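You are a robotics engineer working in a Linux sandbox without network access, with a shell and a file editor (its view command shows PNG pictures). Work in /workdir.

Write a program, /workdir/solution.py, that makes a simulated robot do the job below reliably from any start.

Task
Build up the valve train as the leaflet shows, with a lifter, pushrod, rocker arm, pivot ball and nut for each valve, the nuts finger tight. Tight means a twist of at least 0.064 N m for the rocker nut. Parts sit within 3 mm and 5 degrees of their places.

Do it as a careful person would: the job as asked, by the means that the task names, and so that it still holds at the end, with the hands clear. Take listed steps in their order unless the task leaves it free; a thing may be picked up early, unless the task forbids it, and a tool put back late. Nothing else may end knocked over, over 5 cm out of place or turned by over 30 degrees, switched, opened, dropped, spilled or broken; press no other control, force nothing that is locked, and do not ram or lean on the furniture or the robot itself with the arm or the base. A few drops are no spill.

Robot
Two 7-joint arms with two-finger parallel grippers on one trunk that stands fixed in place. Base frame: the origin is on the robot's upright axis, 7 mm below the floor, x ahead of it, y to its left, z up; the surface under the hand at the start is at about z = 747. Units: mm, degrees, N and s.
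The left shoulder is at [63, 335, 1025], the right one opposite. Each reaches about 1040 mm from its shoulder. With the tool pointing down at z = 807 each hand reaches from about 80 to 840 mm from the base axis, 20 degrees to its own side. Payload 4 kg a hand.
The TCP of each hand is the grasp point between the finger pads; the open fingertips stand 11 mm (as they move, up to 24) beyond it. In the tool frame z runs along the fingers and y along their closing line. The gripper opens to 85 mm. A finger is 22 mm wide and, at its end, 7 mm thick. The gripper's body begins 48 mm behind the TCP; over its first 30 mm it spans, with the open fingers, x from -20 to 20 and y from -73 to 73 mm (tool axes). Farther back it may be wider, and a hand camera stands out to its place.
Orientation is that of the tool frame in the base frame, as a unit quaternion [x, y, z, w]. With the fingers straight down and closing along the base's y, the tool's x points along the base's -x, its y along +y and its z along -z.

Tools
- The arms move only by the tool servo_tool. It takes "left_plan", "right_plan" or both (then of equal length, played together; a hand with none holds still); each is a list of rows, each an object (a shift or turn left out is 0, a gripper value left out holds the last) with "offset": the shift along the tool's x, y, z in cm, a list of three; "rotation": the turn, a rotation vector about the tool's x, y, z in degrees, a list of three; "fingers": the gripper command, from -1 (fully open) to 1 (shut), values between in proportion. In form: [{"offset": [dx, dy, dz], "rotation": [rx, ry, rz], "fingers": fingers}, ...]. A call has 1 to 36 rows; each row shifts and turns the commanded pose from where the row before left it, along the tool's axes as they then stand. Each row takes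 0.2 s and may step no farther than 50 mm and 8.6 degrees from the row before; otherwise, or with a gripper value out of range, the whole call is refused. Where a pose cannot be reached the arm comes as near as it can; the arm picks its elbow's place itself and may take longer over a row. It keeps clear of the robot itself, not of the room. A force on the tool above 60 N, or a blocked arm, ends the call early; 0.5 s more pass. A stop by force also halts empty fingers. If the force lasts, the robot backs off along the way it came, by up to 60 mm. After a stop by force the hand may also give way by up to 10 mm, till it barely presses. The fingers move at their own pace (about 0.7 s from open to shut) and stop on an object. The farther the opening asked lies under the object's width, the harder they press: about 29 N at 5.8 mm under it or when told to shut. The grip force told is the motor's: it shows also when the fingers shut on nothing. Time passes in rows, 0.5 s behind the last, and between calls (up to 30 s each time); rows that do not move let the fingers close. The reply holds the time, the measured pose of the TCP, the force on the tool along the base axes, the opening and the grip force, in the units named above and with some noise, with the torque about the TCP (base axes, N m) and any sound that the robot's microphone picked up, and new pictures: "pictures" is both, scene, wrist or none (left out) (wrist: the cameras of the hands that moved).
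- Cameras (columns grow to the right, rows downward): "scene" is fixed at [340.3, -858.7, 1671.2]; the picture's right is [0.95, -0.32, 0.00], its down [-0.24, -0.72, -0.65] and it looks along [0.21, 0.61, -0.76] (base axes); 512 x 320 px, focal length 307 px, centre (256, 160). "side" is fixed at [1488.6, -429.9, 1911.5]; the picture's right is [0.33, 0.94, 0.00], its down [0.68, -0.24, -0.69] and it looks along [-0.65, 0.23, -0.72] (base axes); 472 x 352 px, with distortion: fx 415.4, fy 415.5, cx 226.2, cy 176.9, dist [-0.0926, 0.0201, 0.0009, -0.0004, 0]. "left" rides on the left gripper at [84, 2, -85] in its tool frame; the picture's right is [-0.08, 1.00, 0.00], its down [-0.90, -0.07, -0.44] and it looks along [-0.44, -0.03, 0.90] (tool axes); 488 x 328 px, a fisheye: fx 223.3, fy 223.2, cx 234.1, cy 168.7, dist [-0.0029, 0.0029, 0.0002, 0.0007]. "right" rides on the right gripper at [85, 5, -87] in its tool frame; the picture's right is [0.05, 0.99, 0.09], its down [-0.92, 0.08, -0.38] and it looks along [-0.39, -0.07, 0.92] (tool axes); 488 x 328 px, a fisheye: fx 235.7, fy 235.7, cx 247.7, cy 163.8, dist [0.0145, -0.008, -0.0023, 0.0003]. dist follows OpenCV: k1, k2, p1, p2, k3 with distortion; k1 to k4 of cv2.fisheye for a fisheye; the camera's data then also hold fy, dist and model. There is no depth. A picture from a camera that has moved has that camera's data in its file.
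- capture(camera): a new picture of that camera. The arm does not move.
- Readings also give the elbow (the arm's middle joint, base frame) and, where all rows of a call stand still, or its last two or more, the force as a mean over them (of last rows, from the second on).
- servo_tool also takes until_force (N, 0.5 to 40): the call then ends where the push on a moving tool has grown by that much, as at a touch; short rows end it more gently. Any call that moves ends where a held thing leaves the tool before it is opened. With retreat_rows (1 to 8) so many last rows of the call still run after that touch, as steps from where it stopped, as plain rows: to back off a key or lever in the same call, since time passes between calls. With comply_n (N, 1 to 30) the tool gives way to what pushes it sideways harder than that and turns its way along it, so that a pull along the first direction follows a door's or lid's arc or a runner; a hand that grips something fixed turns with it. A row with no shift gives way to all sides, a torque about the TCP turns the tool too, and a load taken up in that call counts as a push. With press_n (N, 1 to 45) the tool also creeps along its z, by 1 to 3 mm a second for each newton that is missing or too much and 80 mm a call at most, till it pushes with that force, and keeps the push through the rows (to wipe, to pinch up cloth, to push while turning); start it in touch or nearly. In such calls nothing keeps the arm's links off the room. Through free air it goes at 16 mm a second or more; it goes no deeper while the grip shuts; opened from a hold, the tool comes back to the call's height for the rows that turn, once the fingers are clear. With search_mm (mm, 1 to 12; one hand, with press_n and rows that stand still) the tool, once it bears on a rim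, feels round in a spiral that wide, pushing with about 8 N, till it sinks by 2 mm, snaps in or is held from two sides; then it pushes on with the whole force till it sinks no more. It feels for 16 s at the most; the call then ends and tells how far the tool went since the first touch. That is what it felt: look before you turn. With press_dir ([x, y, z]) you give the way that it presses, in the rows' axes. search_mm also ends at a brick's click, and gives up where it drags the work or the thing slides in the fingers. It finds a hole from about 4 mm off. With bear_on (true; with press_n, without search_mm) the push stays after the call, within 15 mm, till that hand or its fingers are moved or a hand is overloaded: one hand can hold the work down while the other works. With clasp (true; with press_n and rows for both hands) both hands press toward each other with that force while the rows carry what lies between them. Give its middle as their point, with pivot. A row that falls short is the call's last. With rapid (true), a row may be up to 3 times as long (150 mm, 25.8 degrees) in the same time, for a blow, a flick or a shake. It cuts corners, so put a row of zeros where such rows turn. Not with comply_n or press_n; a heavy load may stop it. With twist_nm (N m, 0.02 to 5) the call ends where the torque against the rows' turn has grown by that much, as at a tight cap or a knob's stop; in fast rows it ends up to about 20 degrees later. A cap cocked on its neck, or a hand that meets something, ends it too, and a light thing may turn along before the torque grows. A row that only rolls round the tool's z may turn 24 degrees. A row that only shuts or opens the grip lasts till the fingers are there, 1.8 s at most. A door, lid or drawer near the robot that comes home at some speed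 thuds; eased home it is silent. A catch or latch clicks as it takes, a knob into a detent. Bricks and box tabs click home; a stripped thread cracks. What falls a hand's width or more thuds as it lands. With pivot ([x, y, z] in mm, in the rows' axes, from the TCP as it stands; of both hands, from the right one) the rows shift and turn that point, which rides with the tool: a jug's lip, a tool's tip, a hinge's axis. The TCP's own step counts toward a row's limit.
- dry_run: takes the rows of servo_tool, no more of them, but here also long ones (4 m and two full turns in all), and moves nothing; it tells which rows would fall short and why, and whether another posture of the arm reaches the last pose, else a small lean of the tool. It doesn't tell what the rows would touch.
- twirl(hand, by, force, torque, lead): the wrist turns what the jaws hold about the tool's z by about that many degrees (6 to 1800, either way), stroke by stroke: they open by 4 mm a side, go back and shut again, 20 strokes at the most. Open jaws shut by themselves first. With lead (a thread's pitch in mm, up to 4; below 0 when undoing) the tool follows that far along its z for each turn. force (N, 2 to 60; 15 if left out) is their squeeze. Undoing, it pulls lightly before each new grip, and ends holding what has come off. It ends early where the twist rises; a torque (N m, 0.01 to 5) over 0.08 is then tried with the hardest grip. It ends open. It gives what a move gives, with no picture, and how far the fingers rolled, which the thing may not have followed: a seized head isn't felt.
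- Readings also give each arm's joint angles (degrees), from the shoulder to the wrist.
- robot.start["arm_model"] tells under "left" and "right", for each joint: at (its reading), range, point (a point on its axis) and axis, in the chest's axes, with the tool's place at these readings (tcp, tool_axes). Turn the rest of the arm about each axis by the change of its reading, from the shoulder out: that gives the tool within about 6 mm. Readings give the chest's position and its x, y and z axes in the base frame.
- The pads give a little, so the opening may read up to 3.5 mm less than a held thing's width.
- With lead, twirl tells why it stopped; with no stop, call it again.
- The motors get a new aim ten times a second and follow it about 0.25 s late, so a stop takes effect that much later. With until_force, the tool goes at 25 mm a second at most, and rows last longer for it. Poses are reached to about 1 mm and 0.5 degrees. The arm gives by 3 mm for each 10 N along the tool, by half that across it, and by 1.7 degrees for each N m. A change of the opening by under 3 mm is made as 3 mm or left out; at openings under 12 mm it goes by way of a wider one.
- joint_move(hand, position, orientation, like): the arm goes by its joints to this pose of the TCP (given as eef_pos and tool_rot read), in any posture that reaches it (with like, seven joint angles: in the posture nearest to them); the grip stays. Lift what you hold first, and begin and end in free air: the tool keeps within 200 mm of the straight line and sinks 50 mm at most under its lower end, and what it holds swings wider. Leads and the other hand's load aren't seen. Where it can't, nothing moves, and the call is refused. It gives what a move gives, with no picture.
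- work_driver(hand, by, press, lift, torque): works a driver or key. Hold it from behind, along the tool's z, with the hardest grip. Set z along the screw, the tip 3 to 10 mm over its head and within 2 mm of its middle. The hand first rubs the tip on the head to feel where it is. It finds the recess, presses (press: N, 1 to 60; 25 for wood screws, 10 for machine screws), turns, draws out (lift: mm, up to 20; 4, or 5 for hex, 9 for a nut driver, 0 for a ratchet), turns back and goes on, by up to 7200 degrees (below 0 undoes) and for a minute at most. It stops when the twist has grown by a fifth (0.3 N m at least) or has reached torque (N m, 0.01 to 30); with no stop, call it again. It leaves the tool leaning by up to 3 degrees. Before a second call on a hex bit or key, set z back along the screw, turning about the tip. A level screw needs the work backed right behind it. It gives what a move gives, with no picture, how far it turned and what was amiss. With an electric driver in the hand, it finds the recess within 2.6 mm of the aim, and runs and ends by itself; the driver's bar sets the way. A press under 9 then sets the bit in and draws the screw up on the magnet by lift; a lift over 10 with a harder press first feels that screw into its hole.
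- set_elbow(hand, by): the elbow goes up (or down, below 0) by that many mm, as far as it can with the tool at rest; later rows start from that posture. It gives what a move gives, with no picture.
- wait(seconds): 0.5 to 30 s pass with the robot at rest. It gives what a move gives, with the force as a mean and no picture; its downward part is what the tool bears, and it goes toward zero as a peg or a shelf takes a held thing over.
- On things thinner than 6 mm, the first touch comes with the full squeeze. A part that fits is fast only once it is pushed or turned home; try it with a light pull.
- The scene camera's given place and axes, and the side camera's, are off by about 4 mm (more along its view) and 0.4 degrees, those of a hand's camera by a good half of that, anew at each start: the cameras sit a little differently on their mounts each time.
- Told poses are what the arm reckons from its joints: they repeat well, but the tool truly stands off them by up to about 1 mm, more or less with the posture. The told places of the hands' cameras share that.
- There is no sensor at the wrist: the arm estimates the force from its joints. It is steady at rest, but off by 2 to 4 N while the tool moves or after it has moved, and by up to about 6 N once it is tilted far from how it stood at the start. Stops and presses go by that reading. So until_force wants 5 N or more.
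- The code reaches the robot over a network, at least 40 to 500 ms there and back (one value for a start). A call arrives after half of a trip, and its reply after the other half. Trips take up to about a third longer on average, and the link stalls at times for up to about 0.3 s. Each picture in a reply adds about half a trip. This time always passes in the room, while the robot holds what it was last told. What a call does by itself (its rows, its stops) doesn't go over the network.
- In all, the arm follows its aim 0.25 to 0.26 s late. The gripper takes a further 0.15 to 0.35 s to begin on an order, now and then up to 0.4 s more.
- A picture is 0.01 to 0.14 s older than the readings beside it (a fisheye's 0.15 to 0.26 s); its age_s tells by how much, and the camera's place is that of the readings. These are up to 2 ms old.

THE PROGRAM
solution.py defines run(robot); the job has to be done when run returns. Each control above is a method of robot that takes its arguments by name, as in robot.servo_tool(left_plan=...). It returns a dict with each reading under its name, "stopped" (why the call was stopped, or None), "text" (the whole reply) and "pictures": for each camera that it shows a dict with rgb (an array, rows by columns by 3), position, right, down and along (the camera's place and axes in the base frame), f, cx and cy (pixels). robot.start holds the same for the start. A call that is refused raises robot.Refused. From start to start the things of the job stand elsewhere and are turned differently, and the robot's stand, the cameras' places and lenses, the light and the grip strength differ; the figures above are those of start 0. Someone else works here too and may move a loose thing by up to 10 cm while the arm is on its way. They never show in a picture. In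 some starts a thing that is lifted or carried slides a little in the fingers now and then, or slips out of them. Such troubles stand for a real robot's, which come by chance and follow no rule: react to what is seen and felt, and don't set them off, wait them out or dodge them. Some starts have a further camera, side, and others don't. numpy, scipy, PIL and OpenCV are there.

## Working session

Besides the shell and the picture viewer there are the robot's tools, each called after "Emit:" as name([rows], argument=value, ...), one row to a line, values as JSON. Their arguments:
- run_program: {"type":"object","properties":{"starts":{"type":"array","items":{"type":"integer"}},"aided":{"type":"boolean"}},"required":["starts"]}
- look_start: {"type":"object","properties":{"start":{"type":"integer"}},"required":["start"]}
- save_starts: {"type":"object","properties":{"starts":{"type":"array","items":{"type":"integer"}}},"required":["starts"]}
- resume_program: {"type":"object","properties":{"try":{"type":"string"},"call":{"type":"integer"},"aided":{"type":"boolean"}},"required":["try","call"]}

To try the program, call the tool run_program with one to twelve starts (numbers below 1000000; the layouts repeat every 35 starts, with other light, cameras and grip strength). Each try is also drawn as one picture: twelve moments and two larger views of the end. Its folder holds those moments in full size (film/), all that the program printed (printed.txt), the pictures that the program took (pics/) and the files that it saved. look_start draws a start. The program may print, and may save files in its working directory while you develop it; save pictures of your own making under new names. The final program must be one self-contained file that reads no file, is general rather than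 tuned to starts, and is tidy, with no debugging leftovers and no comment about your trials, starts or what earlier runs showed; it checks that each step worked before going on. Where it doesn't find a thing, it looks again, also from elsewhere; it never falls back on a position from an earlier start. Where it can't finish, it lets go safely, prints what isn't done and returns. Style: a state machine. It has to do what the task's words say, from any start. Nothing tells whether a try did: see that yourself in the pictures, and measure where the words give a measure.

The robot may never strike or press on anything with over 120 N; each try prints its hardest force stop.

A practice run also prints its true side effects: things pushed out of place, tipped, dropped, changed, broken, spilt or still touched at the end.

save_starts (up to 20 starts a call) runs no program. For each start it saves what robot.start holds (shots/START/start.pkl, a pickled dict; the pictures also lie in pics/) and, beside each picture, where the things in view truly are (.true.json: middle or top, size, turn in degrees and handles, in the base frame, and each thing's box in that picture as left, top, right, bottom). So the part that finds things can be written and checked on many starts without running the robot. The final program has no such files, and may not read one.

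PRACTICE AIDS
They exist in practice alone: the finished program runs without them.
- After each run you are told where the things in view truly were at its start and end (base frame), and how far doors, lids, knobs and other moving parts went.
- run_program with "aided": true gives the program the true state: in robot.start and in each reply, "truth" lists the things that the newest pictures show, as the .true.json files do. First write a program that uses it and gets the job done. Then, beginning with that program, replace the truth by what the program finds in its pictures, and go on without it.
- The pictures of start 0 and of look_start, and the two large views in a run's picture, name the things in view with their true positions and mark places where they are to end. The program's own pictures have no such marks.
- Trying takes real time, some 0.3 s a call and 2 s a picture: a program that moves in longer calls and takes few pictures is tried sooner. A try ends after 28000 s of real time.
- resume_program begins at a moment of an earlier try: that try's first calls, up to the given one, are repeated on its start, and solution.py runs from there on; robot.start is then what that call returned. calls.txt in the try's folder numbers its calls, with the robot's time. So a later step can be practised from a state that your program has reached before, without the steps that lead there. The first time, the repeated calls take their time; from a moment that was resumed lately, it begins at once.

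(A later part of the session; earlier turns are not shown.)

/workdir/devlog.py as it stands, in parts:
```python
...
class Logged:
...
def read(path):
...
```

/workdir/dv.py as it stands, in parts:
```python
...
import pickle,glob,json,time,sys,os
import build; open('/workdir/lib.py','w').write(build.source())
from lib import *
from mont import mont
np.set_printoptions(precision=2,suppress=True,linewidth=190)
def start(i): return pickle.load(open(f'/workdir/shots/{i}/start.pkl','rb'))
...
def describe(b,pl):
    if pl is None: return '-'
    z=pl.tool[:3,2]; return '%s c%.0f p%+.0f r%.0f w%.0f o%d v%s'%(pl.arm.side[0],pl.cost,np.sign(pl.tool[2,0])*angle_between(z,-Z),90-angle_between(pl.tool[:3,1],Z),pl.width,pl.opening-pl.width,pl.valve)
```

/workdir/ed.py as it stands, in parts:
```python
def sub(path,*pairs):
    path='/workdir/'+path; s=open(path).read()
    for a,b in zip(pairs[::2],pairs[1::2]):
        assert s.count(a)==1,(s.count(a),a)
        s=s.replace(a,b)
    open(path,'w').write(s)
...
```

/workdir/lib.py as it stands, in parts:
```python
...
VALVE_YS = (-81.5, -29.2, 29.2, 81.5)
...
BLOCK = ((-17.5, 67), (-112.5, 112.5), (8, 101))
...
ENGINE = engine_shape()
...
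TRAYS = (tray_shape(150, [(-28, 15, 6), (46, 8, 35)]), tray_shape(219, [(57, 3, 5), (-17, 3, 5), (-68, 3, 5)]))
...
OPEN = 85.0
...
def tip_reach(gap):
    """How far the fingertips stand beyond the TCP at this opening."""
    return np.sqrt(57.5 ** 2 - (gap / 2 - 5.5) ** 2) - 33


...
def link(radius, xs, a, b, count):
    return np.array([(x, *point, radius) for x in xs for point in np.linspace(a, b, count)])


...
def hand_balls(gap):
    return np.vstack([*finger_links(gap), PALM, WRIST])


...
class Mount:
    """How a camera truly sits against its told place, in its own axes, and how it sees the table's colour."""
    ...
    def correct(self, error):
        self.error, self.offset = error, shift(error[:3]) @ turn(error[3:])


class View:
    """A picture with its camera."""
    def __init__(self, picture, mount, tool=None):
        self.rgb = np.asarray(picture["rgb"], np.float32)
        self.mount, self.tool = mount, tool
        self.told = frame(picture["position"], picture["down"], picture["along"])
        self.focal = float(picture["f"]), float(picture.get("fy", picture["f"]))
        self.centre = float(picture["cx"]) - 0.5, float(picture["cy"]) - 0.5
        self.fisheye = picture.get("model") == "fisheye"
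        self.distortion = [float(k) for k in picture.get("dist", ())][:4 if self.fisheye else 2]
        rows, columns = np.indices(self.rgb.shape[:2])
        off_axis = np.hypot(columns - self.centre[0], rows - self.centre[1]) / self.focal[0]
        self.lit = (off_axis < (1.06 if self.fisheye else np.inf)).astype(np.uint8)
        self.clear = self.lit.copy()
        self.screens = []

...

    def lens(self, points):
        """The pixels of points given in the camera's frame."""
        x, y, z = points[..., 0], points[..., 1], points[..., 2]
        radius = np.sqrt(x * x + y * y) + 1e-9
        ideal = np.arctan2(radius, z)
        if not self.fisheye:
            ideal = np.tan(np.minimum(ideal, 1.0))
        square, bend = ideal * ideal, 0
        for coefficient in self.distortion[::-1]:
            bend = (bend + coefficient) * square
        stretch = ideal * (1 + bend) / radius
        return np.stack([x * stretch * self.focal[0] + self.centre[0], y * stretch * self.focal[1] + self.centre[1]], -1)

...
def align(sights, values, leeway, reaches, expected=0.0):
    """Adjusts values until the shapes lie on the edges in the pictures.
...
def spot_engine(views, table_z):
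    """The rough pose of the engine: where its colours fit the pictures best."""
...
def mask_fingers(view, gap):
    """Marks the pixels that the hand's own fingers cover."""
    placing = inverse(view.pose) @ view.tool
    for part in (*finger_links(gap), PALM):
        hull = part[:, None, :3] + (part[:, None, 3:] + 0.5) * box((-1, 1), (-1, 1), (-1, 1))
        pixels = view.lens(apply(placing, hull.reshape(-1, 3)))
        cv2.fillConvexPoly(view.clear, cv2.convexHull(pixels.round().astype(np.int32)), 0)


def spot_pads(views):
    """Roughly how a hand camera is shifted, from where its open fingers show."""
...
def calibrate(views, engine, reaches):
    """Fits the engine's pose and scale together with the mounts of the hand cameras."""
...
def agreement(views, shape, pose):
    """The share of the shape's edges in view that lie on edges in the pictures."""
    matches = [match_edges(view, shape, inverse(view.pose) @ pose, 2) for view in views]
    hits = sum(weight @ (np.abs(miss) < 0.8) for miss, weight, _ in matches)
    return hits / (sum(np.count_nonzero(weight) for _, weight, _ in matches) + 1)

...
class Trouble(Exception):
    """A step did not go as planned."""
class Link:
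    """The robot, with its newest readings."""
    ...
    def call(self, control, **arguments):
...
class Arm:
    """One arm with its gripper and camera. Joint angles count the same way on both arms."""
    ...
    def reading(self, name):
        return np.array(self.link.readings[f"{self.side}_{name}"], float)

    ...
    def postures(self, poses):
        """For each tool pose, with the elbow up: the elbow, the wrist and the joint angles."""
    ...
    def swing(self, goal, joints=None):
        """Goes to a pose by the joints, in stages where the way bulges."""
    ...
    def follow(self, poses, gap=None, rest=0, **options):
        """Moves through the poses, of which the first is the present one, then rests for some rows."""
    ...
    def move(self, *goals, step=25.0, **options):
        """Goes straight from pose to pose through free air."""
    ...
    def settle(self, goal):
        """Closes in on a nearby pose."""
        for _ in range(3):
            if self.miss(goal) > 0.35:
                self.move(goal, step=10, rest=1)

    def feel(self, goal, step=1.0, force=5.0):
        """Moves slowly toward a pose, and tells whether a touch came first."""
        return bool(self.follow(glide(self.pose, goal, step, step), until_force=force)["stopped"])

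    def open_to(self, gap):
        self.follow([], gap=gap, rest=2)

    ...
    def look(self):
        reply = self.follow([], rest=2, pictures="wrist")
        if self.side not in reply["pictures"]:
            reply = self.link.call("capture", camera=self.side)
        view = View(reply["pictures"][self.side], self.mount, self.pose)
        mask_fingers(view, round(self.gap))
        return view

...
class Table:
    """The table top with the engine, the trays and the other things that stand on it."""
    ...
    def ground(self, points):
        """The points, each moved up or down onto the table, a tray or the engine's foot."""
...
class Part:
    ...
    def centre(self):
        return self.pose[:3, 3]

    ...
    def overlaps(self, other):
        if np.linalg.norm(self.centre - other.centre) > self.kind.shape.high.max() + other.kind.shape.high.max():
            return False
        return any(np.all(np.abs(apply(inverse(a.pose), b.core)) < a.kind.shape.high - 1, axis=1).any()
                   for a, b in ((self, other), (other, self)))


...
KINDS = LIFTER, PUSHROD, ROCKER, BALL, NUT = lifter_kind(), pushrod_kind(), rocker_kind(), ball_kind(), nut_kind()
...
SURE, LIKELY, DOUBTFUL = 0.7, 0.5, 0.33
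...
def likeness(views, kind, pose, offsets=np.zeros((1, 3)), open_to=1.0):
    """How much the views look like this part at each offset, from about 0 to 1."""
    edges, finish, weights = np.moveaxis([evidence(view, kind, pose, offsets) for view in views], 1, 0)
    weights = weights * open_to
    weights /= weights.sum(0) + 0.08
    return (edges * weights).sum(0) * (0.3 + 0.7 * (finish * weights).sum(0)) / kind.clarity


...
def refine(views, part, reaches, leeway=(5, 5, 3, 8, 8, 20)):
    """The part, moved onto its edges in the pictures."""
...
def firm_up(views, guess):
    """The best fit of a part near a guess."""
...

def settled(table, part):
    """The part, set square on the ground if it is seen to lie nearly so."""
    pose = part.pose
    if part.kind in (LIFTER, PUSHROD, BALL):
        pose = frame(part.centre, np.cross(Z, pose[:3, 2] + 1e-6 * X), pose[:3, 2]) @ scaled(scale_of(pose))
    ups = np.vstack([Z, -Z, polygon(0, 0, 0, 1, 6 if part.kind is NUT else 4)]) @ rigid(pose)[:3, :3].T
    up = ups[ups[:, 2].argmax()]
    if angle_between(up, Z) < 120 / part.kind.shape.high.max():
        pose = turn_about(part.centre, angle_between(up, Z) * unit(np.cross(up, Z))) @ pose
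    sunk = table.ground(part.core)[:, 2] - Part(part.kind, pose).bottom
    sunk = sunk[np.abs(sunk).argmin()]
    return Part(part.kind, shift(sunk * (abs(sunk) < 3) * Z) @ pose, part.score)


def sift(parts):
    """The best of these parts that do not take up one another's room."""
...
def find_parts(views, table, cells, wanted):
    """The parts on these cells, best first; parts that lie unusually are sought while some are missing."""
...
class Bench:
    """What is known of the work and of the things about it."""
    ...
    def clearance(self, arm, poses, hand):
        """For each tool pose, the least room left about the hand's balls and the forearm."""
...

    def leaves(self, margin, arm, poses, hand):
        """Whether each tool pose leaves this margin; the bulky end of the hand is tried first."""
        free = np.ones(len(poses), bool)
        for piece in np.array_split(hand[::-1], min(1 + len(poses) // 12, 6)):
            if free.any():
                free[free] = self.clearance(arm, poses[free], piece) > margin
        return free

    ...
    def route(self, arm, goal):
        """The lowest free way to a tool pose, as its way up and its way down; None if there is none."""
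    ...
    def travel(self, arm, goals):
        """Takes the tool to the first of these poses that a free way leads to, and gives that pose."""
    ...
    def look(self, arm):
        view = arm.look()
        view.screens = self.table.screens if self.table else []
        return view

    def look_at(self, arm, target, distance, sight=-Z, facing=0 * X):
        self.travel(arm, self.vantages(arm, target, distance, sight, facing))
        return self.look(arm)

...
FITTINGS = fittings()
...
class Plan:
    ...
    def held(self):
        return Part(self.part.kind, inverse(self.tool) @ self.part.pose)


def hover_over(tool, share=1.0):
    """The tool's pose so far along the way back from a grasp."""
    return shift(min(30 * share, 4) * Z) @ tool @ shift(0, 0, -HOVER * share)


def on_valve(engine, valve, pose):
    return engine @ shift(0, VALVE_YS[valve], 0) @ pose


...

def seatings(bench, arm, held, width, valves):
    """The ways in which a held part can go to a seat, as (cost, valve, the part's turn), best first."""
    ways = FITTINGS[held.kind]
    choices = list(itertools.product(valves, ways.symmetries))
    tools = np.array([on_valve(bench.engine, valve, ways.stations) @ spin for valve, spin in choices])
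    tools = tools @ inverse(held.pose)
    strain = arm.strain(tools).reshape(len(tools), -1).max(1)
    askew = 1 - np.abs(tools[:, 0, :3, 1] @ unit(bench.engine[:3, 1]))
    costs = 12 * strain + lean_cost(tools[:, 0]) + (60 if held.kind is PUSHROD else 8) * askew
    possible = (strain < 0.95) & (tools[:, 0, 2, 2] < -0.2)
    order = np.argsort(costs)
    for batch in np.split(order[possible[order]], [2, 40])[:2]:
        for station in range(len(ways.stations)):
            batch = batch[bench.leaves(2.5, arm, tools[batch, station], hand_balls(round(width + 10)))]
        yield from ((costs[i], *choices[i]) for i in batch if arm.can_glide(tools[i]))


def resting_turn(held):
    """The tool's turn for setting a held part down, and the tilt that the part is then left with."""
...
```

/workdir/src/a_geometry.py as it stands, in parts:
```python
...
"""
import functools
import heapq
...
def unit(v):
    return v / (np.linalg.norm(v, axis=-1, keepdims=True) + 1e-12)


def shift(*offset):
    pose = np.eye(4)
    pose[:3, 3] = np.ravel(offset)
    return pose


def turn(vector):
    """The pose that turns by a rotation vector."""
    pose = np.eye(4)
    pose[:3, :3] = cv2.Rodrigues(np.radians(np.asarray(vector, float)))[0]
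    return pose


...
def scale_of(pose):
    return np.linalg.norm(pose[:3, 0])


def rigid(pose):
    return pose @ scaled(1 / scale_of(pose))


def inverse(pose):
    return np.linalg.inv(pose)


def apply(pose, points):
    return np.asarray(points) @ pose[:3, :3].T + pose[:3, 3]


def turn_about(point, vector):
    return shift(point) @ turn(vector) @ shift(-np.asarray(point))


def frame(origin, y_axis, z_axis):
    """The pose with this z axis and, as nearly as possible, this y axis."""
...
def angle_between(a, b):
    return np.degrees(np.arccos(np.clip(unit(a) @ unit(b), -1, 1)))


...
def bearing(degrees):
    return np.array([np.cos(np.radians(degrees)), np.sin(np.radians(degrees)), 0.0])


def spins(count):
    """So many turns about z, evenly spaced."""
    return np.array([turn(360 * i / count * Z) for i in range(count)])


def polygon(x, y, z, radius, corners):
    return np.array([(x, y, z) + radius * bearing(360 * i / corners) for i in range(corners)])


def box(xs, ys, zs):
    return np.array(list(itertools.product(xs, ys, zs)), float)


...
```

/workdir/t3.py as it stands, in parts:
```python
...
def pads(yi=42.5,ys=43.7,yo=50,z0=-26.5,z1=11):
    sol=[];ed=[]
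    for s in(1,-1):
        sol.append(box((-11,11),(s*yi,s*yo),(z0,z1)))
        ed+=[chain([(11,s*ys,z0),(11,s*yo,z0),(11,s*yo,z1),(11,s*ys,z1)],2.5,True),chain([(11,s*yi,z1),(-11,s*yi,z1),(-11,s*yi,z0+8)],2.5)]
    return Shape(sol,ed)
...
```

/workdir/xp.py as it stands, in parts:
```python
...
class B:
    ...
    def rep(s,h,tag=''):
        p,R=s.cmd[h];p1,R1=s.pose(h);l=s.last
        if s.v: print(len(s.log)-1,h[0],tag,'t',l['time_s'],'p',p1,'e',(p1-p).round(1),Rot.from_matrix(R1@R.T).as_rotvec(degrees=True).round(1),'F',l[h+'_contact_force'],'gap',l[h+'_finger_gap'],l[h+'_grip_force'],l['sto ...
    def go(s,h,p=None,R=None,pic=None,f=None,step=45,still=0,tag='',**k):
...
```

```bash
cd /workdir && cat > src/j_steps.py <<'E'
# ---------------------------------------------------------------------------- single steps


def parked(bench, arm):
    side = np.sign(arm.shoulder[1])
    place = arm.shoulder + 420 * bearing(65 * side)
    return frame((*place[:2], bench.table_z + 400), bearing(65 * side - 90), -Z)


def tour(bench, arm, lap):
    """Pictures of this arm's half of the table; later laps look from nearer and from elsewhere."""
    side = np.sign(arm.shoulder[1])
    ys = (0, 210, 420) if lap == 0 else (10 + 50 * (lap % 2), 190, 330, 470)
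    front, back = (-170, 110) if lap == 0 else (-130 - 50 * (lap % 2), 70 + 70 * (lap % 2))
    stops = [((x, side * y, 0), 300 if lap else 410, -Z, -X) for x, row in ((front, ys), (back, ys[::-1])) for y in row]
    stops += [((0, 0, 170), 250, (0.5, -0.4 * side, -1), -side * Y), ((0, 0, 170), 250, (0.2, 0, -1), side * Y)]
    views = []
    for target, *how in stops:
        with contextlib.suppress(Trouble):
            views.append(bench.look_at(arm, apply(rigid(bench.engine), target), *how))
    return views


def close_views(bench, arm, place):
    """Two near pictures of a place, from either side of the line to the engine."""
    local = apply(inverse(bench.engine), place)
    inward = unit((apply(bench.engine, np.clip(local, *np.transpose(BLOCK))) - place) * (1, 1, 0) + 1e-3 * X)
    aside = np.cross(Z, inward)
    aside *= np.sign(aside @ (place - arm.pose[:3, 3]))
    return [bench.look_at(arm, place, 185, 0.15 * inward + way * aside - Z) for way in (0.35, -0.35)]


def search(bench, views, kind, place, radius, count=1):
    """The parts of a kind that near pictures show about a place."""
    cells = bench.table.cells(2.5)
    cells = cells[np.linalg.norm((cells - place)[:, :2], axis=1) < radius]
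    found = find_parts([view.halved() for view in views], bench.table, cells, {kind: count})
    return sift([settled(bench.table, right_way_round(views, part)) for part in found])


def seen_again(view, part):
    """The part as one more picture shows it, shifted and turned on its ground."""
    offsets = box(np.arange(-5, 5.1, 0.7), np.arange(-5, 5.1, 0.7), (0,))
    scores = likeness([view], part.kind, part.pose, offsets) - 0.02 * np.linalg.norm(offsets, axis=1)
    near = Part(part.kind, shift(offsets[scores.argmax()]) @ part.pose)
    return refine([view], near, (2, 1.5), (1, 1, 0.01, 0.01, 0.01, 3))


def seen_in_hand(view, held):
    """The held part as a picture shows it, slid and swivelled between the pads."""
    def place(values):
        return shift(values[0], 0, values[1]) @ turn_about(17 * Z, values[2] * Y) @ held.pose

    def sights(values):
        return [(view, held.kind.shape, inverse(view.pose) @ view.tool @ place(values))]

    slides = box(np.arange(-9, 9.1, 0.6), (0,), np.arange(-9, 9.1, 1.5))
    swivels = np.arange(-14, 14.1, 0.5 if held.kind is PUSHROD else 2)
    scores = np.array([likeness([view], held.kind, view.tool @ place((0, 0, swivel)), slides @ view.tool[:3, :3].T)
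                       - 0.008 * abs(swivel) - np.abs(slides) @ (0.01, 0, 0.02) for swivel in swivels])
    i, j = np.unravel_index(scores.argmax(), scores.shape)
    rough = np.array([slides[j, 0], slides[j, 2], swivels[i]])
    values = align(sights, rough, (1, 0.2, 0.5), (3, 2, 2), rough)
    pose = place(values)
    note("in hand", rough, values, "%.2f" % likeness([view], held.kind, view.tool @ pose)[0])  # dev
    return Part(held.kind, pose, likeness([view], held.kind, view.tool @ pose)[0])


def seen_engine(bench, view, held=None):
    """The engine's pose as this one picture shows it, so that the arm's own error here drops out."""
    def sights(values):
        return [(view, ENGINE, inverse(view.pose) @ shift(values) @ bench.engine)]

    view.screens = [(part.kind.shape, part.pose) for part in bench.fitted.values()]
    view.screens += [(held.kind.shape, view.tool @ held.pose)] if held else []
    offset = align(sights, np.zeros(3), (0.7, 0.7, 0.4), (3, 2, 2))
    note("engine offset", offset)  # dev
    return shift(offset) @ bench.engine


def check_grip(arm, width):
    if not 0.85 * width - 3.5 < arm.gap < 1.16 * width + 1.5:
        raise Trouble(f"the fingers stand {arm.gap:.0f} mm apart on a part {width:.0f} mm wide")


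def pick(bench, plan):
    """Takes up the planned part, after a last look at it."""
    arm, part = plan.arm, plan.part
    arm.open_to(plan.opening)
    bench.travel(arm, [hover_over(plan.tool)])
    view = bench.look(arm)
    seen = seen_again(view, part)
    note("hover", seen.centre - part.centre, "%.2f" % seen.score, shot=(view, seen))  # dev
    if seen.score < DOUBTFUL:
        raise Trouble(f"the {part.kind.name} is no longer where it was")
    steepness = unit(view.eye - part.centre)[2] ** 2
    slant = unit((view.eye - part.centre) * (1, 1, 0))
    moved = seen.centre - part.centre
    moved -= (1 - steepness) * (moved @ slant) * slant
    tool = shift(moved) @ plan.tool
    drop = bench.drop(tool, plan.opening)
    arm.move(hover_over(tool, 0.8))
    arm.feel(hover_over(tool, 0.1), 5, 8)
    arm.settle(shift(3 * Z) @ tool)
    lower = 0.0
    if drop < 3 and arm.feel(shift(-(drop + 4) * Z) @ tool):
        lower = tool[2, 3] - drop - arm.pose[2, 3]
    note("touch", "%.1f %.1f" % (drop, lower))  # dev
    if lower < -3:
        raise Trouble(f"the fingers met something above the {part.kind.name}")
    tool = shift(-lower * Z) @ tool
    arm.settle(tool)
    error = (inverse(arm.pose) @ tool)[:3, 3] * (1, 0, 1)
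    arm.open_to(0)
    arm.held = Part(part.kind, shift(error) @ plan.held.pose)
    bench.loose.remove(part)
    note("gap %.1f of %.1f" % (arm.gap, plan.width), arm.reading("contact_force"))  # dev
    check_grip(arm, plan.width)
    standing = part.kind is PUSHROD and abs(part.pose[2, 2]) > 0.8
    arm.move(shift(42 * part.pose[:3, 2] * np.sign(part.pose[2, 2]) if standing else 10 * Z) @ tool, step=10)


def bring(bench, arm, valve, width):
    """Brings the held part over its seat, and gives the tool's poses for putting it there."""
    def stations(engine, spin):
        return on_valve(engine, valve, FITTINGS[arm.held.kind].stations) @ spin @ inverse(arm.held.pose)

    options = (spin for _, _, spin in seatings(bench, arm, arm.held, width, [valve], 1.0))
    spin = next((spin for spin in options if bench.route(arm, stations(bench.engine, spin)[0])), None)
    if spin is None:
        raise Trouble(f"no way to bring the {arm.held.kind.name} to its seat")
    bench.travel(arm, stations(bench.engine, spin)[:1])
    view = arm.look()
    check_grip(arm, width)
    arm.held = seen_in_hand(view, arm.held)
    engine = seen_engine(bench, view, arm.held)
    note("over seat", shot=(view, Part(arm.held.kind, view.tool @ arm.held.pose), engine))  # dev
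    tools = stations(engine, spin)
    arm.settle(tools[0])
    return tools


def slip_on(arm, goal, leeway):
    """Lowers the held part into its bore or over its stud, feeling round if it bears too soon."""
    arm.feel(goal, 1.5)
    note("lowered", arm.pose[:3, 3] - goal[:3, 3], arm.reading("contact_force"))  # dev
    for width in (3, 5):
        if arm.pose[2, 3] > goal[2, 3] + leeway:
            reply = arm.follow([], rest=3, press_n=7, search_mm=width, press_dir=list(-arm.pose[2, :3]))
            note("searched", arm.pose[:3, 3] - goal[:3, 3], arm.reading("contact_force"), reply["stopped"])  # dev
    if arm.pose[2, 3] > goal[2, 3] + leeway:
        raise Trouble(f"the {arm.held.kind.name} does not go down")


def stand_in_cup(arm, upright, leaning):
    """Sets the pushrod's foot into the lifter and leans the rod into its guide."""
    touched = arm.feel(shift(-5 * Z) @ upright, 1.5)
    height = arm.pose[2, 3] - upright[2, 3]
    note("foot", touched, arm.pose[:3, 3] - upright[:3, 3], arm.reading("contact_force"))  # dev
    if not touched or height > 5:
        raise Trouble("the pushrod's foot missed the lifter's cup")
    arm.move(shift(Z) @ arm.pose, shift(height * Z) @ leaning, step=4)
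    note("leaned", arm.reading("contact_force"))  # dev


def let_go(bench, arm, width):
    """Opens the fingers and draws them off the part; gives the part as it was last held."""
    part = Part(arm.held.kind, arm.pose @ arm.held.pose, SURE)
    arm.open_to(width + 10)
    arm.held = None
    ways = [shift(30 * Z) @ arm.pose, arm.pose @ shift(0, 0, -30)]
    merits = np.minimum(bench.clearance(arm, ways, arm.hand), 6) - 10 * np.maximum(arm.strain(ways), 0.9)
    arm.move(ways[merits.argmax()], step=10)
    return part


def fit(bench, arm, valve, width):
    """Puts the held part in its place."""
    kind = arm.held.kind
    tools = bring(bench, arm, valve, width)
    if kind is PUSHROD:
        stand_in_cup(arm, *tools[1:])
    else:
        beyond, leeway = {LIFTER: (0, 8), ROCKER: (3, 11), BALL: (0, 3), NUT: (3, 6)}[kind]
        slip_on(arm, shift(-beyond * Z) @ tools[1], leeway)
    return let_go(bench, arm, width)


def free_spots(bench, arm, taker):
    """Tool poses that set the held part down on bare table within easy reach of the taker, best first."""
    spots_ = bench.table.cells(30, 70)
    around = np.vstack([polygon(0, 0, 22, 25, 6), polygon(0, 0, 22, 55, 12), polygon(0, 0, 90, 90, 16)])
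    room = bench.room((spots_[:, None] + around).reshape(-1, 3), np.full(len(spots_) * len(around), 20.0))
    spots_ = spots_[(room.reshape(len(spots_), -1).min(1) > 0) & (spots_[:, 2] < bench.table_z + 1)]
    tool = resting_turn(arm.held)[0]
    lying = Part(arm.held.kind, tool @ arm.held.pose)
    fingers = hand_balls(round(arm.gap + 10))
    lowest = min(lying.bottom, (apply(tool, fingers[:, :3])[:, 2] - fingers[:, 3]).min())
    turns = spins(12) @ shift(*-lying.centre[:2], 6 - lowest) @ tool
    tools = np.array([shift(spot) @ turns for spot in spots_]).reshape(-1, 4, 4)
    probes = np.array([turn(180 * Y) @ turn(35 * bearing(way)) for way in range(0, 360, 90)])
    awkward = [np.minimum(*(taker.strain(shift(spot + 30 * Z) @ probes @ spin) for spin in spins(2))).mean()
               for spot in spots_]
    strain = arm.strain(tools)
    costs = np.linalg.norm(tools[:, :3, 3] - arm.pose[:3, 3], axis=1) + 400 * np.repeat(awkward, 12) + 100 * strain
    costs += 0.5 * np.abs(arm.postures(tools)[2] - arm.joints).max(1)
    for i in np.argsort(costs):
        if strain[i] < 0.9 and bench.clearance(arm, tools[i], fingers)[0] > 5:
            yield tools[i]


def set_down(bench, arm, taker):
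    """Lays the held part on the table, as nearly the right way up as the hand allows."""
    above = bench.travel(arm, free_spots(bench, arm, taker))
    arm.feel(shift(-16 * Z) @ above)
    arm.move(shift(0.7 * Z) @ arm.pose)
    return let_go(bench, arm, arm.gap + 4)


def tighten(bench, arms, valve, nut):
    """Runs the nut down until it is finger tight."""
    scale = scale_of(bench.engine)
    flat = nut.pose[:3, 0] * (1, 1, 0)
    grips = frame(apply(bench.engine, (0, VALVE_YS[valve], 233)) + 24.3 * Z, flat, -Z) @ spins(6)
    costs = [10 * arm.strain(grips) + 0.01 * np.abs(arm.postures(grips)[2][:, 6] - 0) for arm in arms]
    arm = arms[0]
    grip = grips[costs[0].argmin()]
    arm.open_to(30 * scale)
    bench.travel(arm, [shift(22 * Z) @ grip])
    view = arm.look()
    engine = seen_engine(bench, view)
    note("over nut", shot=(view, nut, engine))  # dev
    grip = shift((engine - bench.engine)[:3, 3]) @ grip
    arm.settle(shift(20 * Z) @ grip)
    if arm.feel(grip, 4, 8):
        raise Trouble("the fingers met something on their way round the nut")
    arm.settle(grip)
    rolled = 0
    while rolled < 3300:
        reply = arm.link.call("twirl", hand=arm.side, by=720, lead=1.5 * scale, torque=0.11)
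        rolled += reply["fingers rolled"]
        note("twirl", rolled, arm.pose[:3, 3] - grip[:3, 3], arm.joints, reply["stopped"])  # dev
        if reply["stopped"]:
            break
    arm.move(shift(25 * Z) @ arm.pose, step=10)
E
cat > src/k_job.py <<'E'
# ---------------------------------------------------------------------------- the job


class State(enum.Enum):
    LOCATE = enum.auto()
    SURVEY = enum.auto()
    CHOOSE = enum.auto()
    INSPECT = enum.auto()
    PICK = enum.auto()
    FIT = enum.auto()
    SET_DOWN = enum.auto()
    RECOVER = enum.auto()
    FINISH = enum.auto()
    END = enum.auto()


class Job:
    """The state machine: each state is a method that gives the next state."""

    MOST_LAPS, MOST_TROUBLES = 5, 12

    def __init__(self, robot):
        self.link = Link(robot)
        self.arms = [Arm(self.link, side) for side in ("right", "left")]
        self.arm = self.arms[0]
        self.bench = self.target = self.plan = None
        self.laps = self.troubles = 0

    def run(self):
        state = State.LOCATE
        while state is not State.END:
            try:
                note(state.name, job=self)  # dev
                state = getattr(self, state.name.lower())()
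            except Trouble as trouble:
                print(f"{state.name}: {trouble}")
                self.troubles += 1
                state = State.END if state is State.FINISH else State.RECOVER
                if self.troubles > self.MOST_TROUBLES + 3:
                    state = State.END

    def open_valves(self, kind):
        return [valve for valve in range(len(VALVE_YS)) if (kind, valve) not in self.bench.fitted]

    def wanted(self):
        return {kind: len(self.open_valves(kind)) for kind in KINDS if self.open_valves(kind)}

    def employ(self, arm):
        """Parks the other arm, so that only one is ever over the table."""
        if arm is not self.arm:
            self.bench.travel(self.arm, [parked(self.bench, self.arm)])
            self.arm = arm
        return arm

    def plan_for(self, part):
        for planner in (functools.partial(direct_plan, valves=self.open_valves(part.kind)), shifting_plan):
            plans = [plan for arm in self.arms if (plan := planner(self.bench, arm, part))]
            if plans:
                return min(plans, key=lambda plan: plan.cost + 8 * (plan.arm is not self.arm))
        return None

    def locate(self):
        scene = View(self.link.readings["pictures"]["scene"], Mount())
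        self.bench = Bench(spot_engine([scene, *(arm.first_view for arm in self.arms)], 740)[0])
        for arm in self.arms:
            arm.swing(parked(self.bench, arm))
        return State.SURVEY

    def survey(self):
        bench = self.bench
        views = [view for arm in self.arms for view in tour(bench, self.employ(arm), self.laps)]
        self.laps += 1
        if bench.table is None:
            views += [arm.first_view for arm in self.arms]
            for arm in self.arms:
                arm.mount.correct(spot_pads([view for view in views if view.mount is arm.mount]))
            for view in views:
                mask_fingers(view, OPEN)
            bench.engine = calibrate(views, bench.engine, (10, 8, 6, 4, 3, 2, 2, 1.5))
            note("engine", bench.engine[:3, 3], "s%.3f" % scale_of(bench.engine), agreement(views, ENGINE, bench.engine))  # dev
            bench.table = Table(views, bench.engine)
        for view in views:
            view.screens = bench.table.screens
        found = find_parts(views, bench.table, bench.table.cells(3.5), self.wanted())
        bench.loose = [settled(bench.table, part) for part in found]
        note("found", [(p.kind.name[:3], round(p.score, 2)) for p in found if p.score < 0.7], len(found))  # dev
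        return State.CHOOSE

    def choose(self):
        if not self.wanted() or self.troubles > self.MOST_TROUBLES:
            return State.FINISH
        kind = next(iter(self.wanted()))
        parts = [part for part in self.bench.loose if part.kind is kind]
        if not parts:
            return State.SURVEY if self.laps < self.MOST_LAPS else State.FINISH
        self.target = max(parts, key=lambda part: (min(part.score, SURE), abs(part.centre[1])))
        return State.INSPECT

    def inspect(self):
        bench, guess = self.bench, self.target
        plan = self.plan_for(guess) if guess.score > LIKELY else None
        arm = plan.arm if plan else min(self.arms, key=lambda arm: np.linalg.norm(arm.shoulder - guess.centre))
        views = close_views(bench, self.employ(arm), guess.centre)
        bench.loose.remove(guess)
        found = search(bench, views, guess.kind, guess.centre, 20)
        note("inspect", guess.kind.name, guess.centre, [(p.centre - guess.centre, round(p.score, 2)) for p in found[:2]],  # dev
             shot=(views[0], (found or [guess])[0]), shot2=(views[1], (found or [guess])[0]))  # dev
        if not found or found[0].score < LIKELY:
            found = search(bench, views, guess.kind, guess.centre, 130, 3)
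            bench.loose = sift(bench.loose + [part for part in found if part.score > LIKELY])
            return State.CHOOSE
        self.target = found[0]
        bench.loose = [part for part in bench.loose if not part.overlaps(self.target)] + [self.target]
        self.plan = self.plan_for(self.target)
        if self.plan is None:
            self.target.score = LIKELY + 0.01
            raise Trouble(f"no grasp for the {guess.kind.name}")
        note("plan", describe(self.plan))  # dev
        return State.PICK

    def pick(self):
        self.employ(self.plan.arm)
        pick(self.bench, self.plan)
        return State.SET_DOWN if self.plan.valve is None else State.FIT

    def fit(self):
        bench, valve = self.bench, self.plan.valve
        part = fit(bench, self.arm, valve, self.plan.width)
        seated = Part(part.kind, on_valve(bench.engine, valve, FITTINGS[part.kind].seat), SURE)
        if part.kind is NUT:
            bench.fitted[part.kind, valve] = part
            tighten(bench, [self.arm], valve, part)
        bench.fitted[part.kind, valve] = seated
        note("seated", shot=(self.arm.look(), seated))  # dev
        return State.CHOOSE

    def set_down(self):
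        kind = self.arm.held.kind
        seats = [on_valve(self.bench.engine, valve, FITTINGS[kind].seat)[:3, 3] for valve in self.open_valves(kind)]
        taker = min(self.arms, key=lambda arm: np.linalg.norm(seats - arm.shoulder, axis=1).min())
        self.target = set_down(self.bench, self.arm, taker)
        self.bench.loose.append(self.target)
        return State.INSPECT

    def recover(self):
        arm = self.arm
        if arm.held and arm.gap > 3:
            arm.move(shift(25 * Z) @ arm.pose, step=5)
            return State.SET_DOWN
        if arm.held:
            self.bench.loose.append(Part(arm.held.kind, shift(self.bench.table.ground([arm.pose[:3, 3]])), DOUBTFUL))
            arm.held = None
        arm.move(arm.pose @ shift(0, 0, -25), step=10)
        return State.CHOOSE

    def finish(self):
        self.bench.travel(self.arm, [parked(self.bench, self.arm)])
        for kind, count in self.wanted().items():
            print(f"Not done: {count} x {kind.name}")
        return State.END


def run(robot):
    Job(robot).run()
E
python - <<'E'
from ed import *
sub('src/a_geometry.py','import functools','import contextlib\nimport enum\nimport functools')
sub('src/c_vision.py','''        self.mount, self.tool = mount, tool
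''','''        self.picture, self.mount, self.tool = picture, mount, tool
''','''    def lens(self, points):''','''    def halved(self):
        """The same view with half the resolution."""
        picture = {name: value / 2 if name in ("f", "fy", "cx", "cy") else value for name, value in self.picture.items()}
        picture["rgb"] = cv2.resize(self.rgb, None, fx=0.5, fy=0.5, interpolation=cv2.INTER_AREA)
        view = View(picture, self.mount, self.tool)
        view.clear, view.screens = self.clear[::2, ::2].copy(), self.screens
        return view

    def lens(self, points):''','''    placing = inverse(view.pose) @ view.tool
    for part in (*fi''','''    placing, view.clear = inverse(view.pose) @ view.tool, view.lit.copy()
    for part in (*fi''')
sub('src/g_finding.py','''def settled(table''','''def right_way_round(views, part):
    """The best fit of the part as it is, end for end, or upside down."""
    flips = {LIFTER: [Y], BALL: [Y], ROCKER: [X, Y, Z]}.get(part.kind, [])
    fits = [firm_up(views, Part(part.kind, part.pose @ turn(180 * axis))) for axis in (0 * Z, *flips)]
    return max(fits, key=lambda fit: fit.score)


def settled(table''')
sub('src/h_bench.py','''    def leaves(self''','''    def drop(self, tool, gap):
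        """How far the fingertips stand above the ground."""
        tips = apply(tool, box((-11, 0, 11), (-gap / 2 - 6.5, -gap / 2, gap / 2, gap / 2 + 6.5), (tip_reach(gap),)))
        return (tips - self.table.ground(tips))[:, 2].min()

    def leaves(self''')
sub('src/i_planning.py','def seatings(bench, arm, held, width, valves):','def seatings(bench, arm, held, width, valves, margin=3.0):','bench.leaves(2.5,','bench.leaves(margin,','possible = (strain < 0.95)','possible = (strain < 1.1 - 0.05 * margin)')
sub('dv.py','from lib import *\n','from lib import *\nimport lib; lib.note=lambda *a,**k:None\n')
E
cat > devrun.py <<'E'
"""dev harness, appended to the library in solution.py"""
import sys,time,pickle,traceback
sys.path.insert(0,'/workdir')
import devlog
cv2.setNumThreads(1)
def describe(pl):
    return '%s c%.0f p%+.0f r%.0f w%.0f o%d v%s'%(pl.arm.side[0],pl.cost,np.sign(pl.tool[2,0])*angle_between(pl.tool[:3,2],-Z),90-angle_between(pl.tool[:3,1],Z),pl.width,pl.opening-pl.width,pl.valve)
def pk(p): return None if p is None else (KINDS.index(p.kind),p.pose,p.score)
def note(*a,job=None,**shots):
    print('%4d %4.0f %3.0f'%(ROBOT.n,ROBOT.t,time.process_time()),'' if job else '    ',*a)
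    for s in shots.values():
        v=s[0]; pic=dict(v.picture,rgb=cv2.imencode('.png',np.ascontiguousarray(v.picture['rgb']))[1])
        pickle.dump(dict(tag=a[0],n=ROBOT.n,pic=pic,tool=v.tool,err=v.mount.error,wood=v.mount.wood,clear=cv2.imencode('.png',v.clear)[1],part=pk(s[1]),engine=s[2] if len(s)>2 else None),SHOTS); SHOTS.flush()
    if job and job.bench and job.bench.table:
        b=job.bench
        pickle.dump(dict(tag='state',state=a[0],n=ROBOT.n,engine=b.engine,trays=[(TRAYS.index(s),p) for s,p in b.table.trays],loose=[pk(p) for p in b.loose],fitted={(KINDS.index(k),v):pk(p) for (k,v),p in b.fitted.items()},held=pk(job.arm.held),arm=job.arm.side),SHOTS); SHOTS.flush()
def run(robot):
    global ROBOT,SHOTS
    out=sys.stdout; sys.stdout=open('out.txt','w',buffering=1); np.set_printoptions(precision=1,suppress=True,linewidth=250,legacy='1.25')
    ROBOT=devlog.Logged(robot); SHOTS=open('shots.pkl','wb')
    try: Job(ROBOT).run()
    except Exception: traceback.print_exc(file=sys.stdout)
    sys.stdout=out
E
cat > build.py <<'E'
import glob,sys,re
def source(): return '\n\n'.join(open(f).read() for f in sorted(glob.glob('/workdir/src/[a-z]_*.py'))).rstrip('\n')+'\n'
if __name__=='__main__':
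    s=source(); open('/workdir/lib.py','w').write(s)
    if 'dev' in sys.argv: open('/workdir/solution.py','w').write(s+'\n\n'+open('/workdir/devrun.py').read())
    if 'final' in sys.argv: open('/workdir/solution.py','w').write(''.join(l for l in s.splitlines(True) if not l.rstrip().endswith('# dev')))
E
python build.py dev; python -c "import solution" && python --version
```

```text
Python 3.13.15
```

Emit:
run_program(starts=[4,12,25], aided=true)

```text
start 4: the program ran to its end; ended at 1961 s after 760 calls; force stops 0; side effects: none; picture: runs/016_start4/film.png
truly, at the start (base frame, mm): hydraulic lifter middle [568.0, 161.0, 773.0], turned 117.0 degrees; pushrod middle [477.0, 324.0, 829.0], turned -95.0 degrees; pressed rocker arm middle [644.0, -316.0, 756.0], turned -38.0 degrees; pivot ball middle [355.0, -267.0, 763.0], turned -15.0 degrees; hydraulic lifter middle [517.0, 231.0, 773.0], turned -21.0 degrees; pushrod middle [473.0, 273.0, 829.0], turned -95.0 degrees; pressed rocker arm middle [362.0, -409.0, 767.0], turned -59.0 degrees; pivot ball middle [590.0, -143.0, 753.0], turned 34.0 degrees; hydraulic lifter middle [281.0, -84.0, 773.0], turned -22.0 degrees; pushrod middle [469.0, 221.0, 829.0], turned -95.0 degrees; pressed rocker arm middle [462.0, -507.0, 756.0], turned 98.0 degrees; pivot ball middle [326.0, -146.0, 753.0], turned 7.0 degrees; hydraulic lifter middle [248.0, 122.0, 773.0], turned 11.0 degrees; pushrod middle [464.0, 170.0, 829.0], turned -95.0 degrees; pressed rocker arm middle [280.0, -318.0, 756.0], turned -101.0 degrees; pivot ball middle [569.0, -403.0, 763.0], turned -3.0 degrees
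truly, at the end (base frame, mm): hydraulic lifter middle [408.0, -143.0, 802.0], turned -93.0 degrees; pushrod middle [287.0, -8.0, 751.0], turned -1.0 degrees; pressed rocker arm middle [644.0, -316.0, 756.0], turned -38.0 degrees; pivot ball middle [355.0, -267.0, 763.0], turned -15.0 degrees; hydraulic lifter middle [407.0, -90.0, 802.0], turned -149.0 degrees; pushrod middle [316.0, -6.0, 751.0], turned 173.0 degrees; pressed rocker arm middle [362.0, -409.0, 767.0], turned -59.0 degrees; pivot ball middle [590.0, -143.0, 753.0], turned 34.0 degrees; hydraulic lifter middle [403.0, 23.0, 802.0], turned 84.0 degrees; pushrod middle [209.0, 29.0, 50.0], turned -130.0 degrees; pressed rocker arm middle [462.0, -507.0, 756.0], turned 98.0 degrees; pivot ball middle [326.0, -146.0, 753.0], turned 7.0 degrees; hydraulic lifter middle [405.0, -31.0, 802.0], turned -178.0 degrees; pushrod middle [577.0, -513.0, 751.0], turned -120.0 degrees; pressed rocker arm middle [280.0, -318.0, 756.0], turned -101.0 degrees; pivot ball middle [569.0, -403.0, 763.0], turned -3.0 degrees

start 12: the program ran to its end; ended at 1706 s after 751 calls; force stops 0; side effects: none; picture: runs/016_start12/film.png
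truly, at the start (base frame, mm): hydraulic lifter middle [589.0, -219.0, 775.0], turned 10.0 degrees; pushrod middle [562.0, -26.0, 822.0], turned -100.0 degrees; pressed rocker arm middle [681.0, -428.0, 751.0], turned 177.0 degrees; pivot ball middle [391.0, -243.0, 748.0], turned -35.0 degrees; hydraulic lifter middle [480.0, 58.0, 767.0], turned -151.0 degrees; pushrod middle [553.0, -75.0, 822.0], turned -100.0 degrees; pressed rocker arm middle [712.0, -761.0, 751.0], turned -134.0 degrees; pivot ball middle [503.0, -584.0, 758.0], turned -162.0 degrees; hydraulic lifter middle [356.0, -126.0, 767.0], turned -56.0 degrees; pushrod middle [545.0, -124.0, 822.0], turned -100.0 degrees; pressed rocker arm middle [619.0, -599.0, 761.0], turned 96.0 degrees; pivot ball middle [419.0, -729.0, 758.0], turned -134.0 degrees; hydraulic lifter middle [630.0, -129.0, 767.0], turned 66.0 degrees; pushrod middle [536.0, -174.0, 822.0], turned -100.0 degrees; pressed rocker arm middle [384.0, -606.0, 752.0], turned 128.0 degrees; pivot ball middle [430.0, -631.0, 758.0], turned 55.0 degrees
truly, at the end (base frame, mm): hydraulic lifter middle [479.0, -285.0, 795.0], turned -151.0 degrees; pushrod middle [412.0, 88.0, 746.0], turned 60.0 degrees; pressed rocker arm middle [681.0, -428.0, 751.0], turned 177.0 degrees; pivot ball middle [391.0, -243.0, 748.0], turned -35.0 degrees; hydraulic lifter middle [481.0, -394.0, 795.0], turned 51.0 degrees; pushrod middle [354.0, -63.0, 746.0], turned 180.0 degrees; pressed rocker arm middle [712.0, -761.0, 751.0], turned -134.0 degrees; pivot ball middle [503.0, -584.0, 758.0], turned -162.0 degrees; hydraulic lifter middle [481.0, -446.0, 795.0], turned 111.0 degrees; pushrod middle [499.0, -446.0, 880.0], turned -104.0 degrees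; pressed rocker arm middle [619.0, -599.0, 761.0], turned 96.0 degrees; pivot ball middle [419.0, -729.0, 758.0], turned -134.0 degrees; hydraulic lifter middle [480.0, -336.0, 795.0], turned 151.0 degrees; pushrod middle [499.0, -394.0, 880.0], turned -75.0 degrees; pressed rocker arm middle [384.0, -606.0, 752.0], turned 128.0 degrees; pivot ball middle [430.0, -631.0, 758.0], turned 55.0 degrees

start 25: the program ran to its end; ended at 2124 s after 858 calls; force stops 0; side effects: none; picture: runs/016_start25/film.png
truly, at the start (base frame, mm): hydraulic lifter middle [273.0, 149.0, 766.0], turned 159.0 degrees; pushrod middle [506.0, 386.0, 820.0], turned -105.0 degrees; pressed rocker arm middle [650.0, -58.0, 751.0], turned -50.0 degrees; pivot ball middle [358.0, -179.0, 757.0], turned 111.0 degrees; hydraulic lifter middle [336.0, 170.0, 766.0], turned 82.0 degrees; pushrod middle [494.0, 339.0, 820.0], turned -105.0 degrees; pressed rocker arm middle [286.0, -247.0, 751.0], turned -159.0 degrees; pivot ball middle [589.0, -133.0, 747.0], turned 38.0 degrees; hydraulic lifter middle [626.0, 336.0, 766.0], turned 149.0 degrees; pushrod middle [481.0, 291.0, 820.0], turned -105.0 degrees; pressed rocker arm middle [366.0, -443.0, 751.0], turned 150.0 degrees; pivot ball middle [385.0, -91.0, 755.0], turned -143.0 degrees; hydraulic lifter middle [546.0, 255.0, 766.0], turned -64.0 degrees; pushrod middle [469.0, 244.0, 820.0], turned -105.0 degrees; pressed rocker arm middle [524.0, -321.0, 761.0], turned 162.0 degrees; pivot ball middle [351.0, -125.0, 757.0], turned -36.0 degrees
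truly, at the end (base frame, mm): hydraulic lifter middle [404.0, 123.0, 794.0], turned 51.0 degrees; pushrod middle [422.0, 123.0, 878.0], turned -72.0 degrees; pressed rocker arm middle [274.0, 33.0, 755.0], turned 87.0 degrees; pivot ball middle [361.0, -173.0, 757.0], turned 111.0 degrees; hydraulic lifter middle [404.0, 72.0, 794.0], turned -35.0 degrees; pushrod middle [421.0, 15.0, 878.0], turned -76.0 degrees; pressed rocker arm middle [468.0, 15.0, 945.0], turned -90.0 degrees; pivot ball middle [589.0, -133.0, 747.0], turned 38.0 degrees; hydraulic lifter middle [403.0, -36.0, 794.0], turned -138.0 degrees; pushrod middle [421.0, -36.0, 878.0], turned -109.0 degrees; pressed rocker arm middle [469.0, -36.0, 945.0], turned -90.0 degrees; pivot ball middle [385.0, -91.0, 755.0], turned -143.0 degrees; hydraulic lifter middle [403.0, 15.0, 794.0], turned 32.0 degrees; pushrod middle [422.0, 72.0, 878.0], turned -110.0 degrees; pressed rocker arm middle [468.0, 71.0, 945.0], turned -90.0 degrees; pivot ball middle [354.0, -120.0, 757.0], turned -36.0 degrees
```

```bash
cd /workdir; grep -v -E " (CHOOSE|INSPECT|PICK|FIT|seated|over seat)$" runs/016_start4/out.txt | cut -c1-170 | head -90
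```

```text
   0    0   0  LOCATE
   3   21   4  SURVEY
  56  158   6      engine [467.6 -57.4 746.3] s1.021 0.7362265606822941
  56  158  17      found [('nut', 0.68), ('pus', 0.4)] 21
  63  192  17      inspect lifter [516.  233.6 771.9] [(array([ 0.6, -1.3,  0. ]), 1.3)]
  63  192  18      plan l c2 p-15 r-0 w22 o16 v1
  67  206  18      hover [-0.6  1.2 -0. ] 1.43
  72  214  18      touch 25.4 0.0
  76  219  18      gap 22.0 of 21.9 [ 0.9 -0.8  1. ]
  81  234  18      in hand [0.6 0.  0. ] [ 0.5  0.  -0.1] 0.78
  81  234  18      engine offset [0.8 0.3 0.1]
  84  242  18      lowered [0.1 0.1 0.8] [-0.6  0.  -1.5]
  94  267  19      inspect lifter [567.9 162.6 771.9] [(array([-0.4, -0.4,  0. ]), 1.46)]
  94  267  19      plan l c2 p-15 r0 w22 o16 v0
  99  283  19      hover [ 0.2 -0.5  0. ] 1.48
 104  290  19      touch 32.8 0.0
 108  296  19      gap 22.0 of 21.9 [ 1.5  0.2 -1.6]
FIT: joint_move was refused: it found no way there; nothing moved
 110  301  20  RECOVER
 111  304  20  SET_DOWN
 121  324  20      inspect lifter [286.6  28.3 772.8] [(array([-0.1, -0.4, -0.9]), 1.46)]
 121  324  21      plan l c2 p-15 r0 w22 o16 v0
 125  335  21      hover [-1.   0.6 -0. ] 1.52
 130  343  21      touch 32.8 0.0
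 134  348  21      gap 22.0 of 21.9 [ 1.9 -1.3 -0.6]
 139  362  21      in hand [-0.6  0.   0. ] [-0.6  0.  -0. ] 0.73
 139  362  21      engine offset [0.6 0.4 0.4]
 143  370  21      lowered [ 0.3 -0.3 15.9] [ 1.1 -1.4 -2.2]
 144  389  21      searched [ 0.1 -0.9 -5.6] [-0.6  2.6  5.8] None
 154  417  21      inspect lifter [248.  122.4 771.9] [(array([-0. , -0.1,  0. ]), 1.49)]
 154  417  22      plan l c2 p-15 r-0 w22 o16 v2
 158  427  22      hover [-1.1 -0.1  0. ] 1.52
 163  435  22      touch 32.8 0.0
 166  440  22      gap 22.0 of 21.9 [ 1.6 -0.5 -0.7]
 171  453  22      in hand [-0.6  0.   0. ] [-0.8 -0.  -0.1] 0.85
 171  453  22      engine offset [1.  0.3 0. ]
 175  462  22      lowered [ 0.3  0.  11.1] [ 3.1 -0.6 -1.6]
 176  481  22      searched [-0.3 -0.4 -4.7] [ 5.9 -1.5  5.4] None
 186  501  22      inspect lifter [281.2 -82.8 771.9] [(array([0.5, 0.2, 0. ]), 1.47)]
 186  501  23      plan l c2 p-15 r-0 w22 o16 v3
 190  518  23      hover [-0.2 -0.6 -0. ] 1.47
 195  526  23      touch 32.8 0.0
 197  530  23      gap 22.0 of 21.9 [ 1.6 -0.2 -0.2]
 202  547  23      in hand [-0.  0.  0.] [-0.4  0.  -0.2] 0.73
 202  547  23      engine offset [0.6 0.  0.1]
 206  557  23      lowered [-0.2 -0.2  1.2] [ 0.5 -0.4 -1.8]
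 217  580  23      inspect pushrod [476.6 326.  828.3] [(array([-1.4, -1.5, -0. ]), 1.03), (array([-11. ,   2.2,  -0. ]), 0.25)]
 217  580  24      plan l c0 p+0 r-0 w8 o15 v0
 222  593  24      hover [-1.6  0.8 -0. ] 1.12
 227  601  24      touch 124.4 0.0
 231  607  24      gap 8.1 of 8.1 [ 0.8 -0.1  0.1]
FIT: no way to bring the pushrod to its seat
 232  609  24  RECOVER
 233  611  24  SET_DOWN
 247  644  25      inspect pushrod [285.2  89.2 773.3] []
 254  660  26      inspect pushrod [472.2 274.3 828.3] [(array([-0.7, -1. , -0. ]), 0.87)]
 254  660  26      plan l c0 p+0 r-0 w8 o15 v0
 258  672  26      hover [-1.5  1.  -0. ] 1.03
 263  680  26      touch 124.3 0.0
 267  686  26      gap 8.1 of 8.1 [ 0.4 -0.7 -0.1]
FIT: no way to bring the pushrod to its seat
 268  688  27  RECOVER
 269  690  27  SET_DOWN
 283  723  27      inspect pushrod [284.3  90.1 772.3] []
 290  738  28      inspect pushrod [468.6 222.1 828.3] [(array([-1.4,  0. ,  0. ]), 0.86)]
 290  738  28      plan l c0 p+0 r-0 w8 o15 v0
 294  750  28      hover [-0.9  0.7  0. ] 1.07
 299  758  28      touch 124.4 0.0
 303  764  28      gap 8.1 of 8.1 [ 0.6 -0.4  0.4]
FIT: no way to bring the pushrod to its seat
 304  766  29  RECOVER
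 305  768  29  SET_DOWN
 319  801  30      inspect pushrod [284.6  89.7 772.7] [(array([-18.1,   1.4, -24.5]), 0.9), (array([  9.1,  -4.2, -23.8]), 0.85)]
 319  801  31      plan l c45 p-40 r0 w8 o15 v0
 323  814  31      hover [-2.7 -4.4 -0. ] 0.58
 329  824  31      touch -0.1 -0.4
 333  830  31      gap 8.1 of 8.1 [0.5 1.1 2.2]
 339  843  31      in hand [-0.6  0.  -2. ] [-0.4  0.  -1.9] 0.25
 339  843  31      engine offset [0.6 0.2 0.2]
 343  852  31      foot False [ 0.2  0.2 -4.5] [-0.6  1.1 -0.9]
FIT: the pushrod's foot missed the lifter's cup
 343  852  31  RECOVER
 344  854  31  SET_DOWN
 357  892  32      inspect pushrod [287.1  -1.8 752.5] []
 364  908  33      inspect pushrod [464.  171.5 828.3] [(array([ 0.5, -1.1, -0. ]), 1.04)]
 364  908  33      plan l c0 p+0 r0 w8 o15 v1
 368  918  33      hover [ 2.   0.6 -0. ] 1.03
 373  926  34      touch 124.5 0.0
 377  932  34      gap 8.1 of 8.1 [-1.3 -0.4 -0.8]
FIT: no way to bring the pushrod to its seat
```

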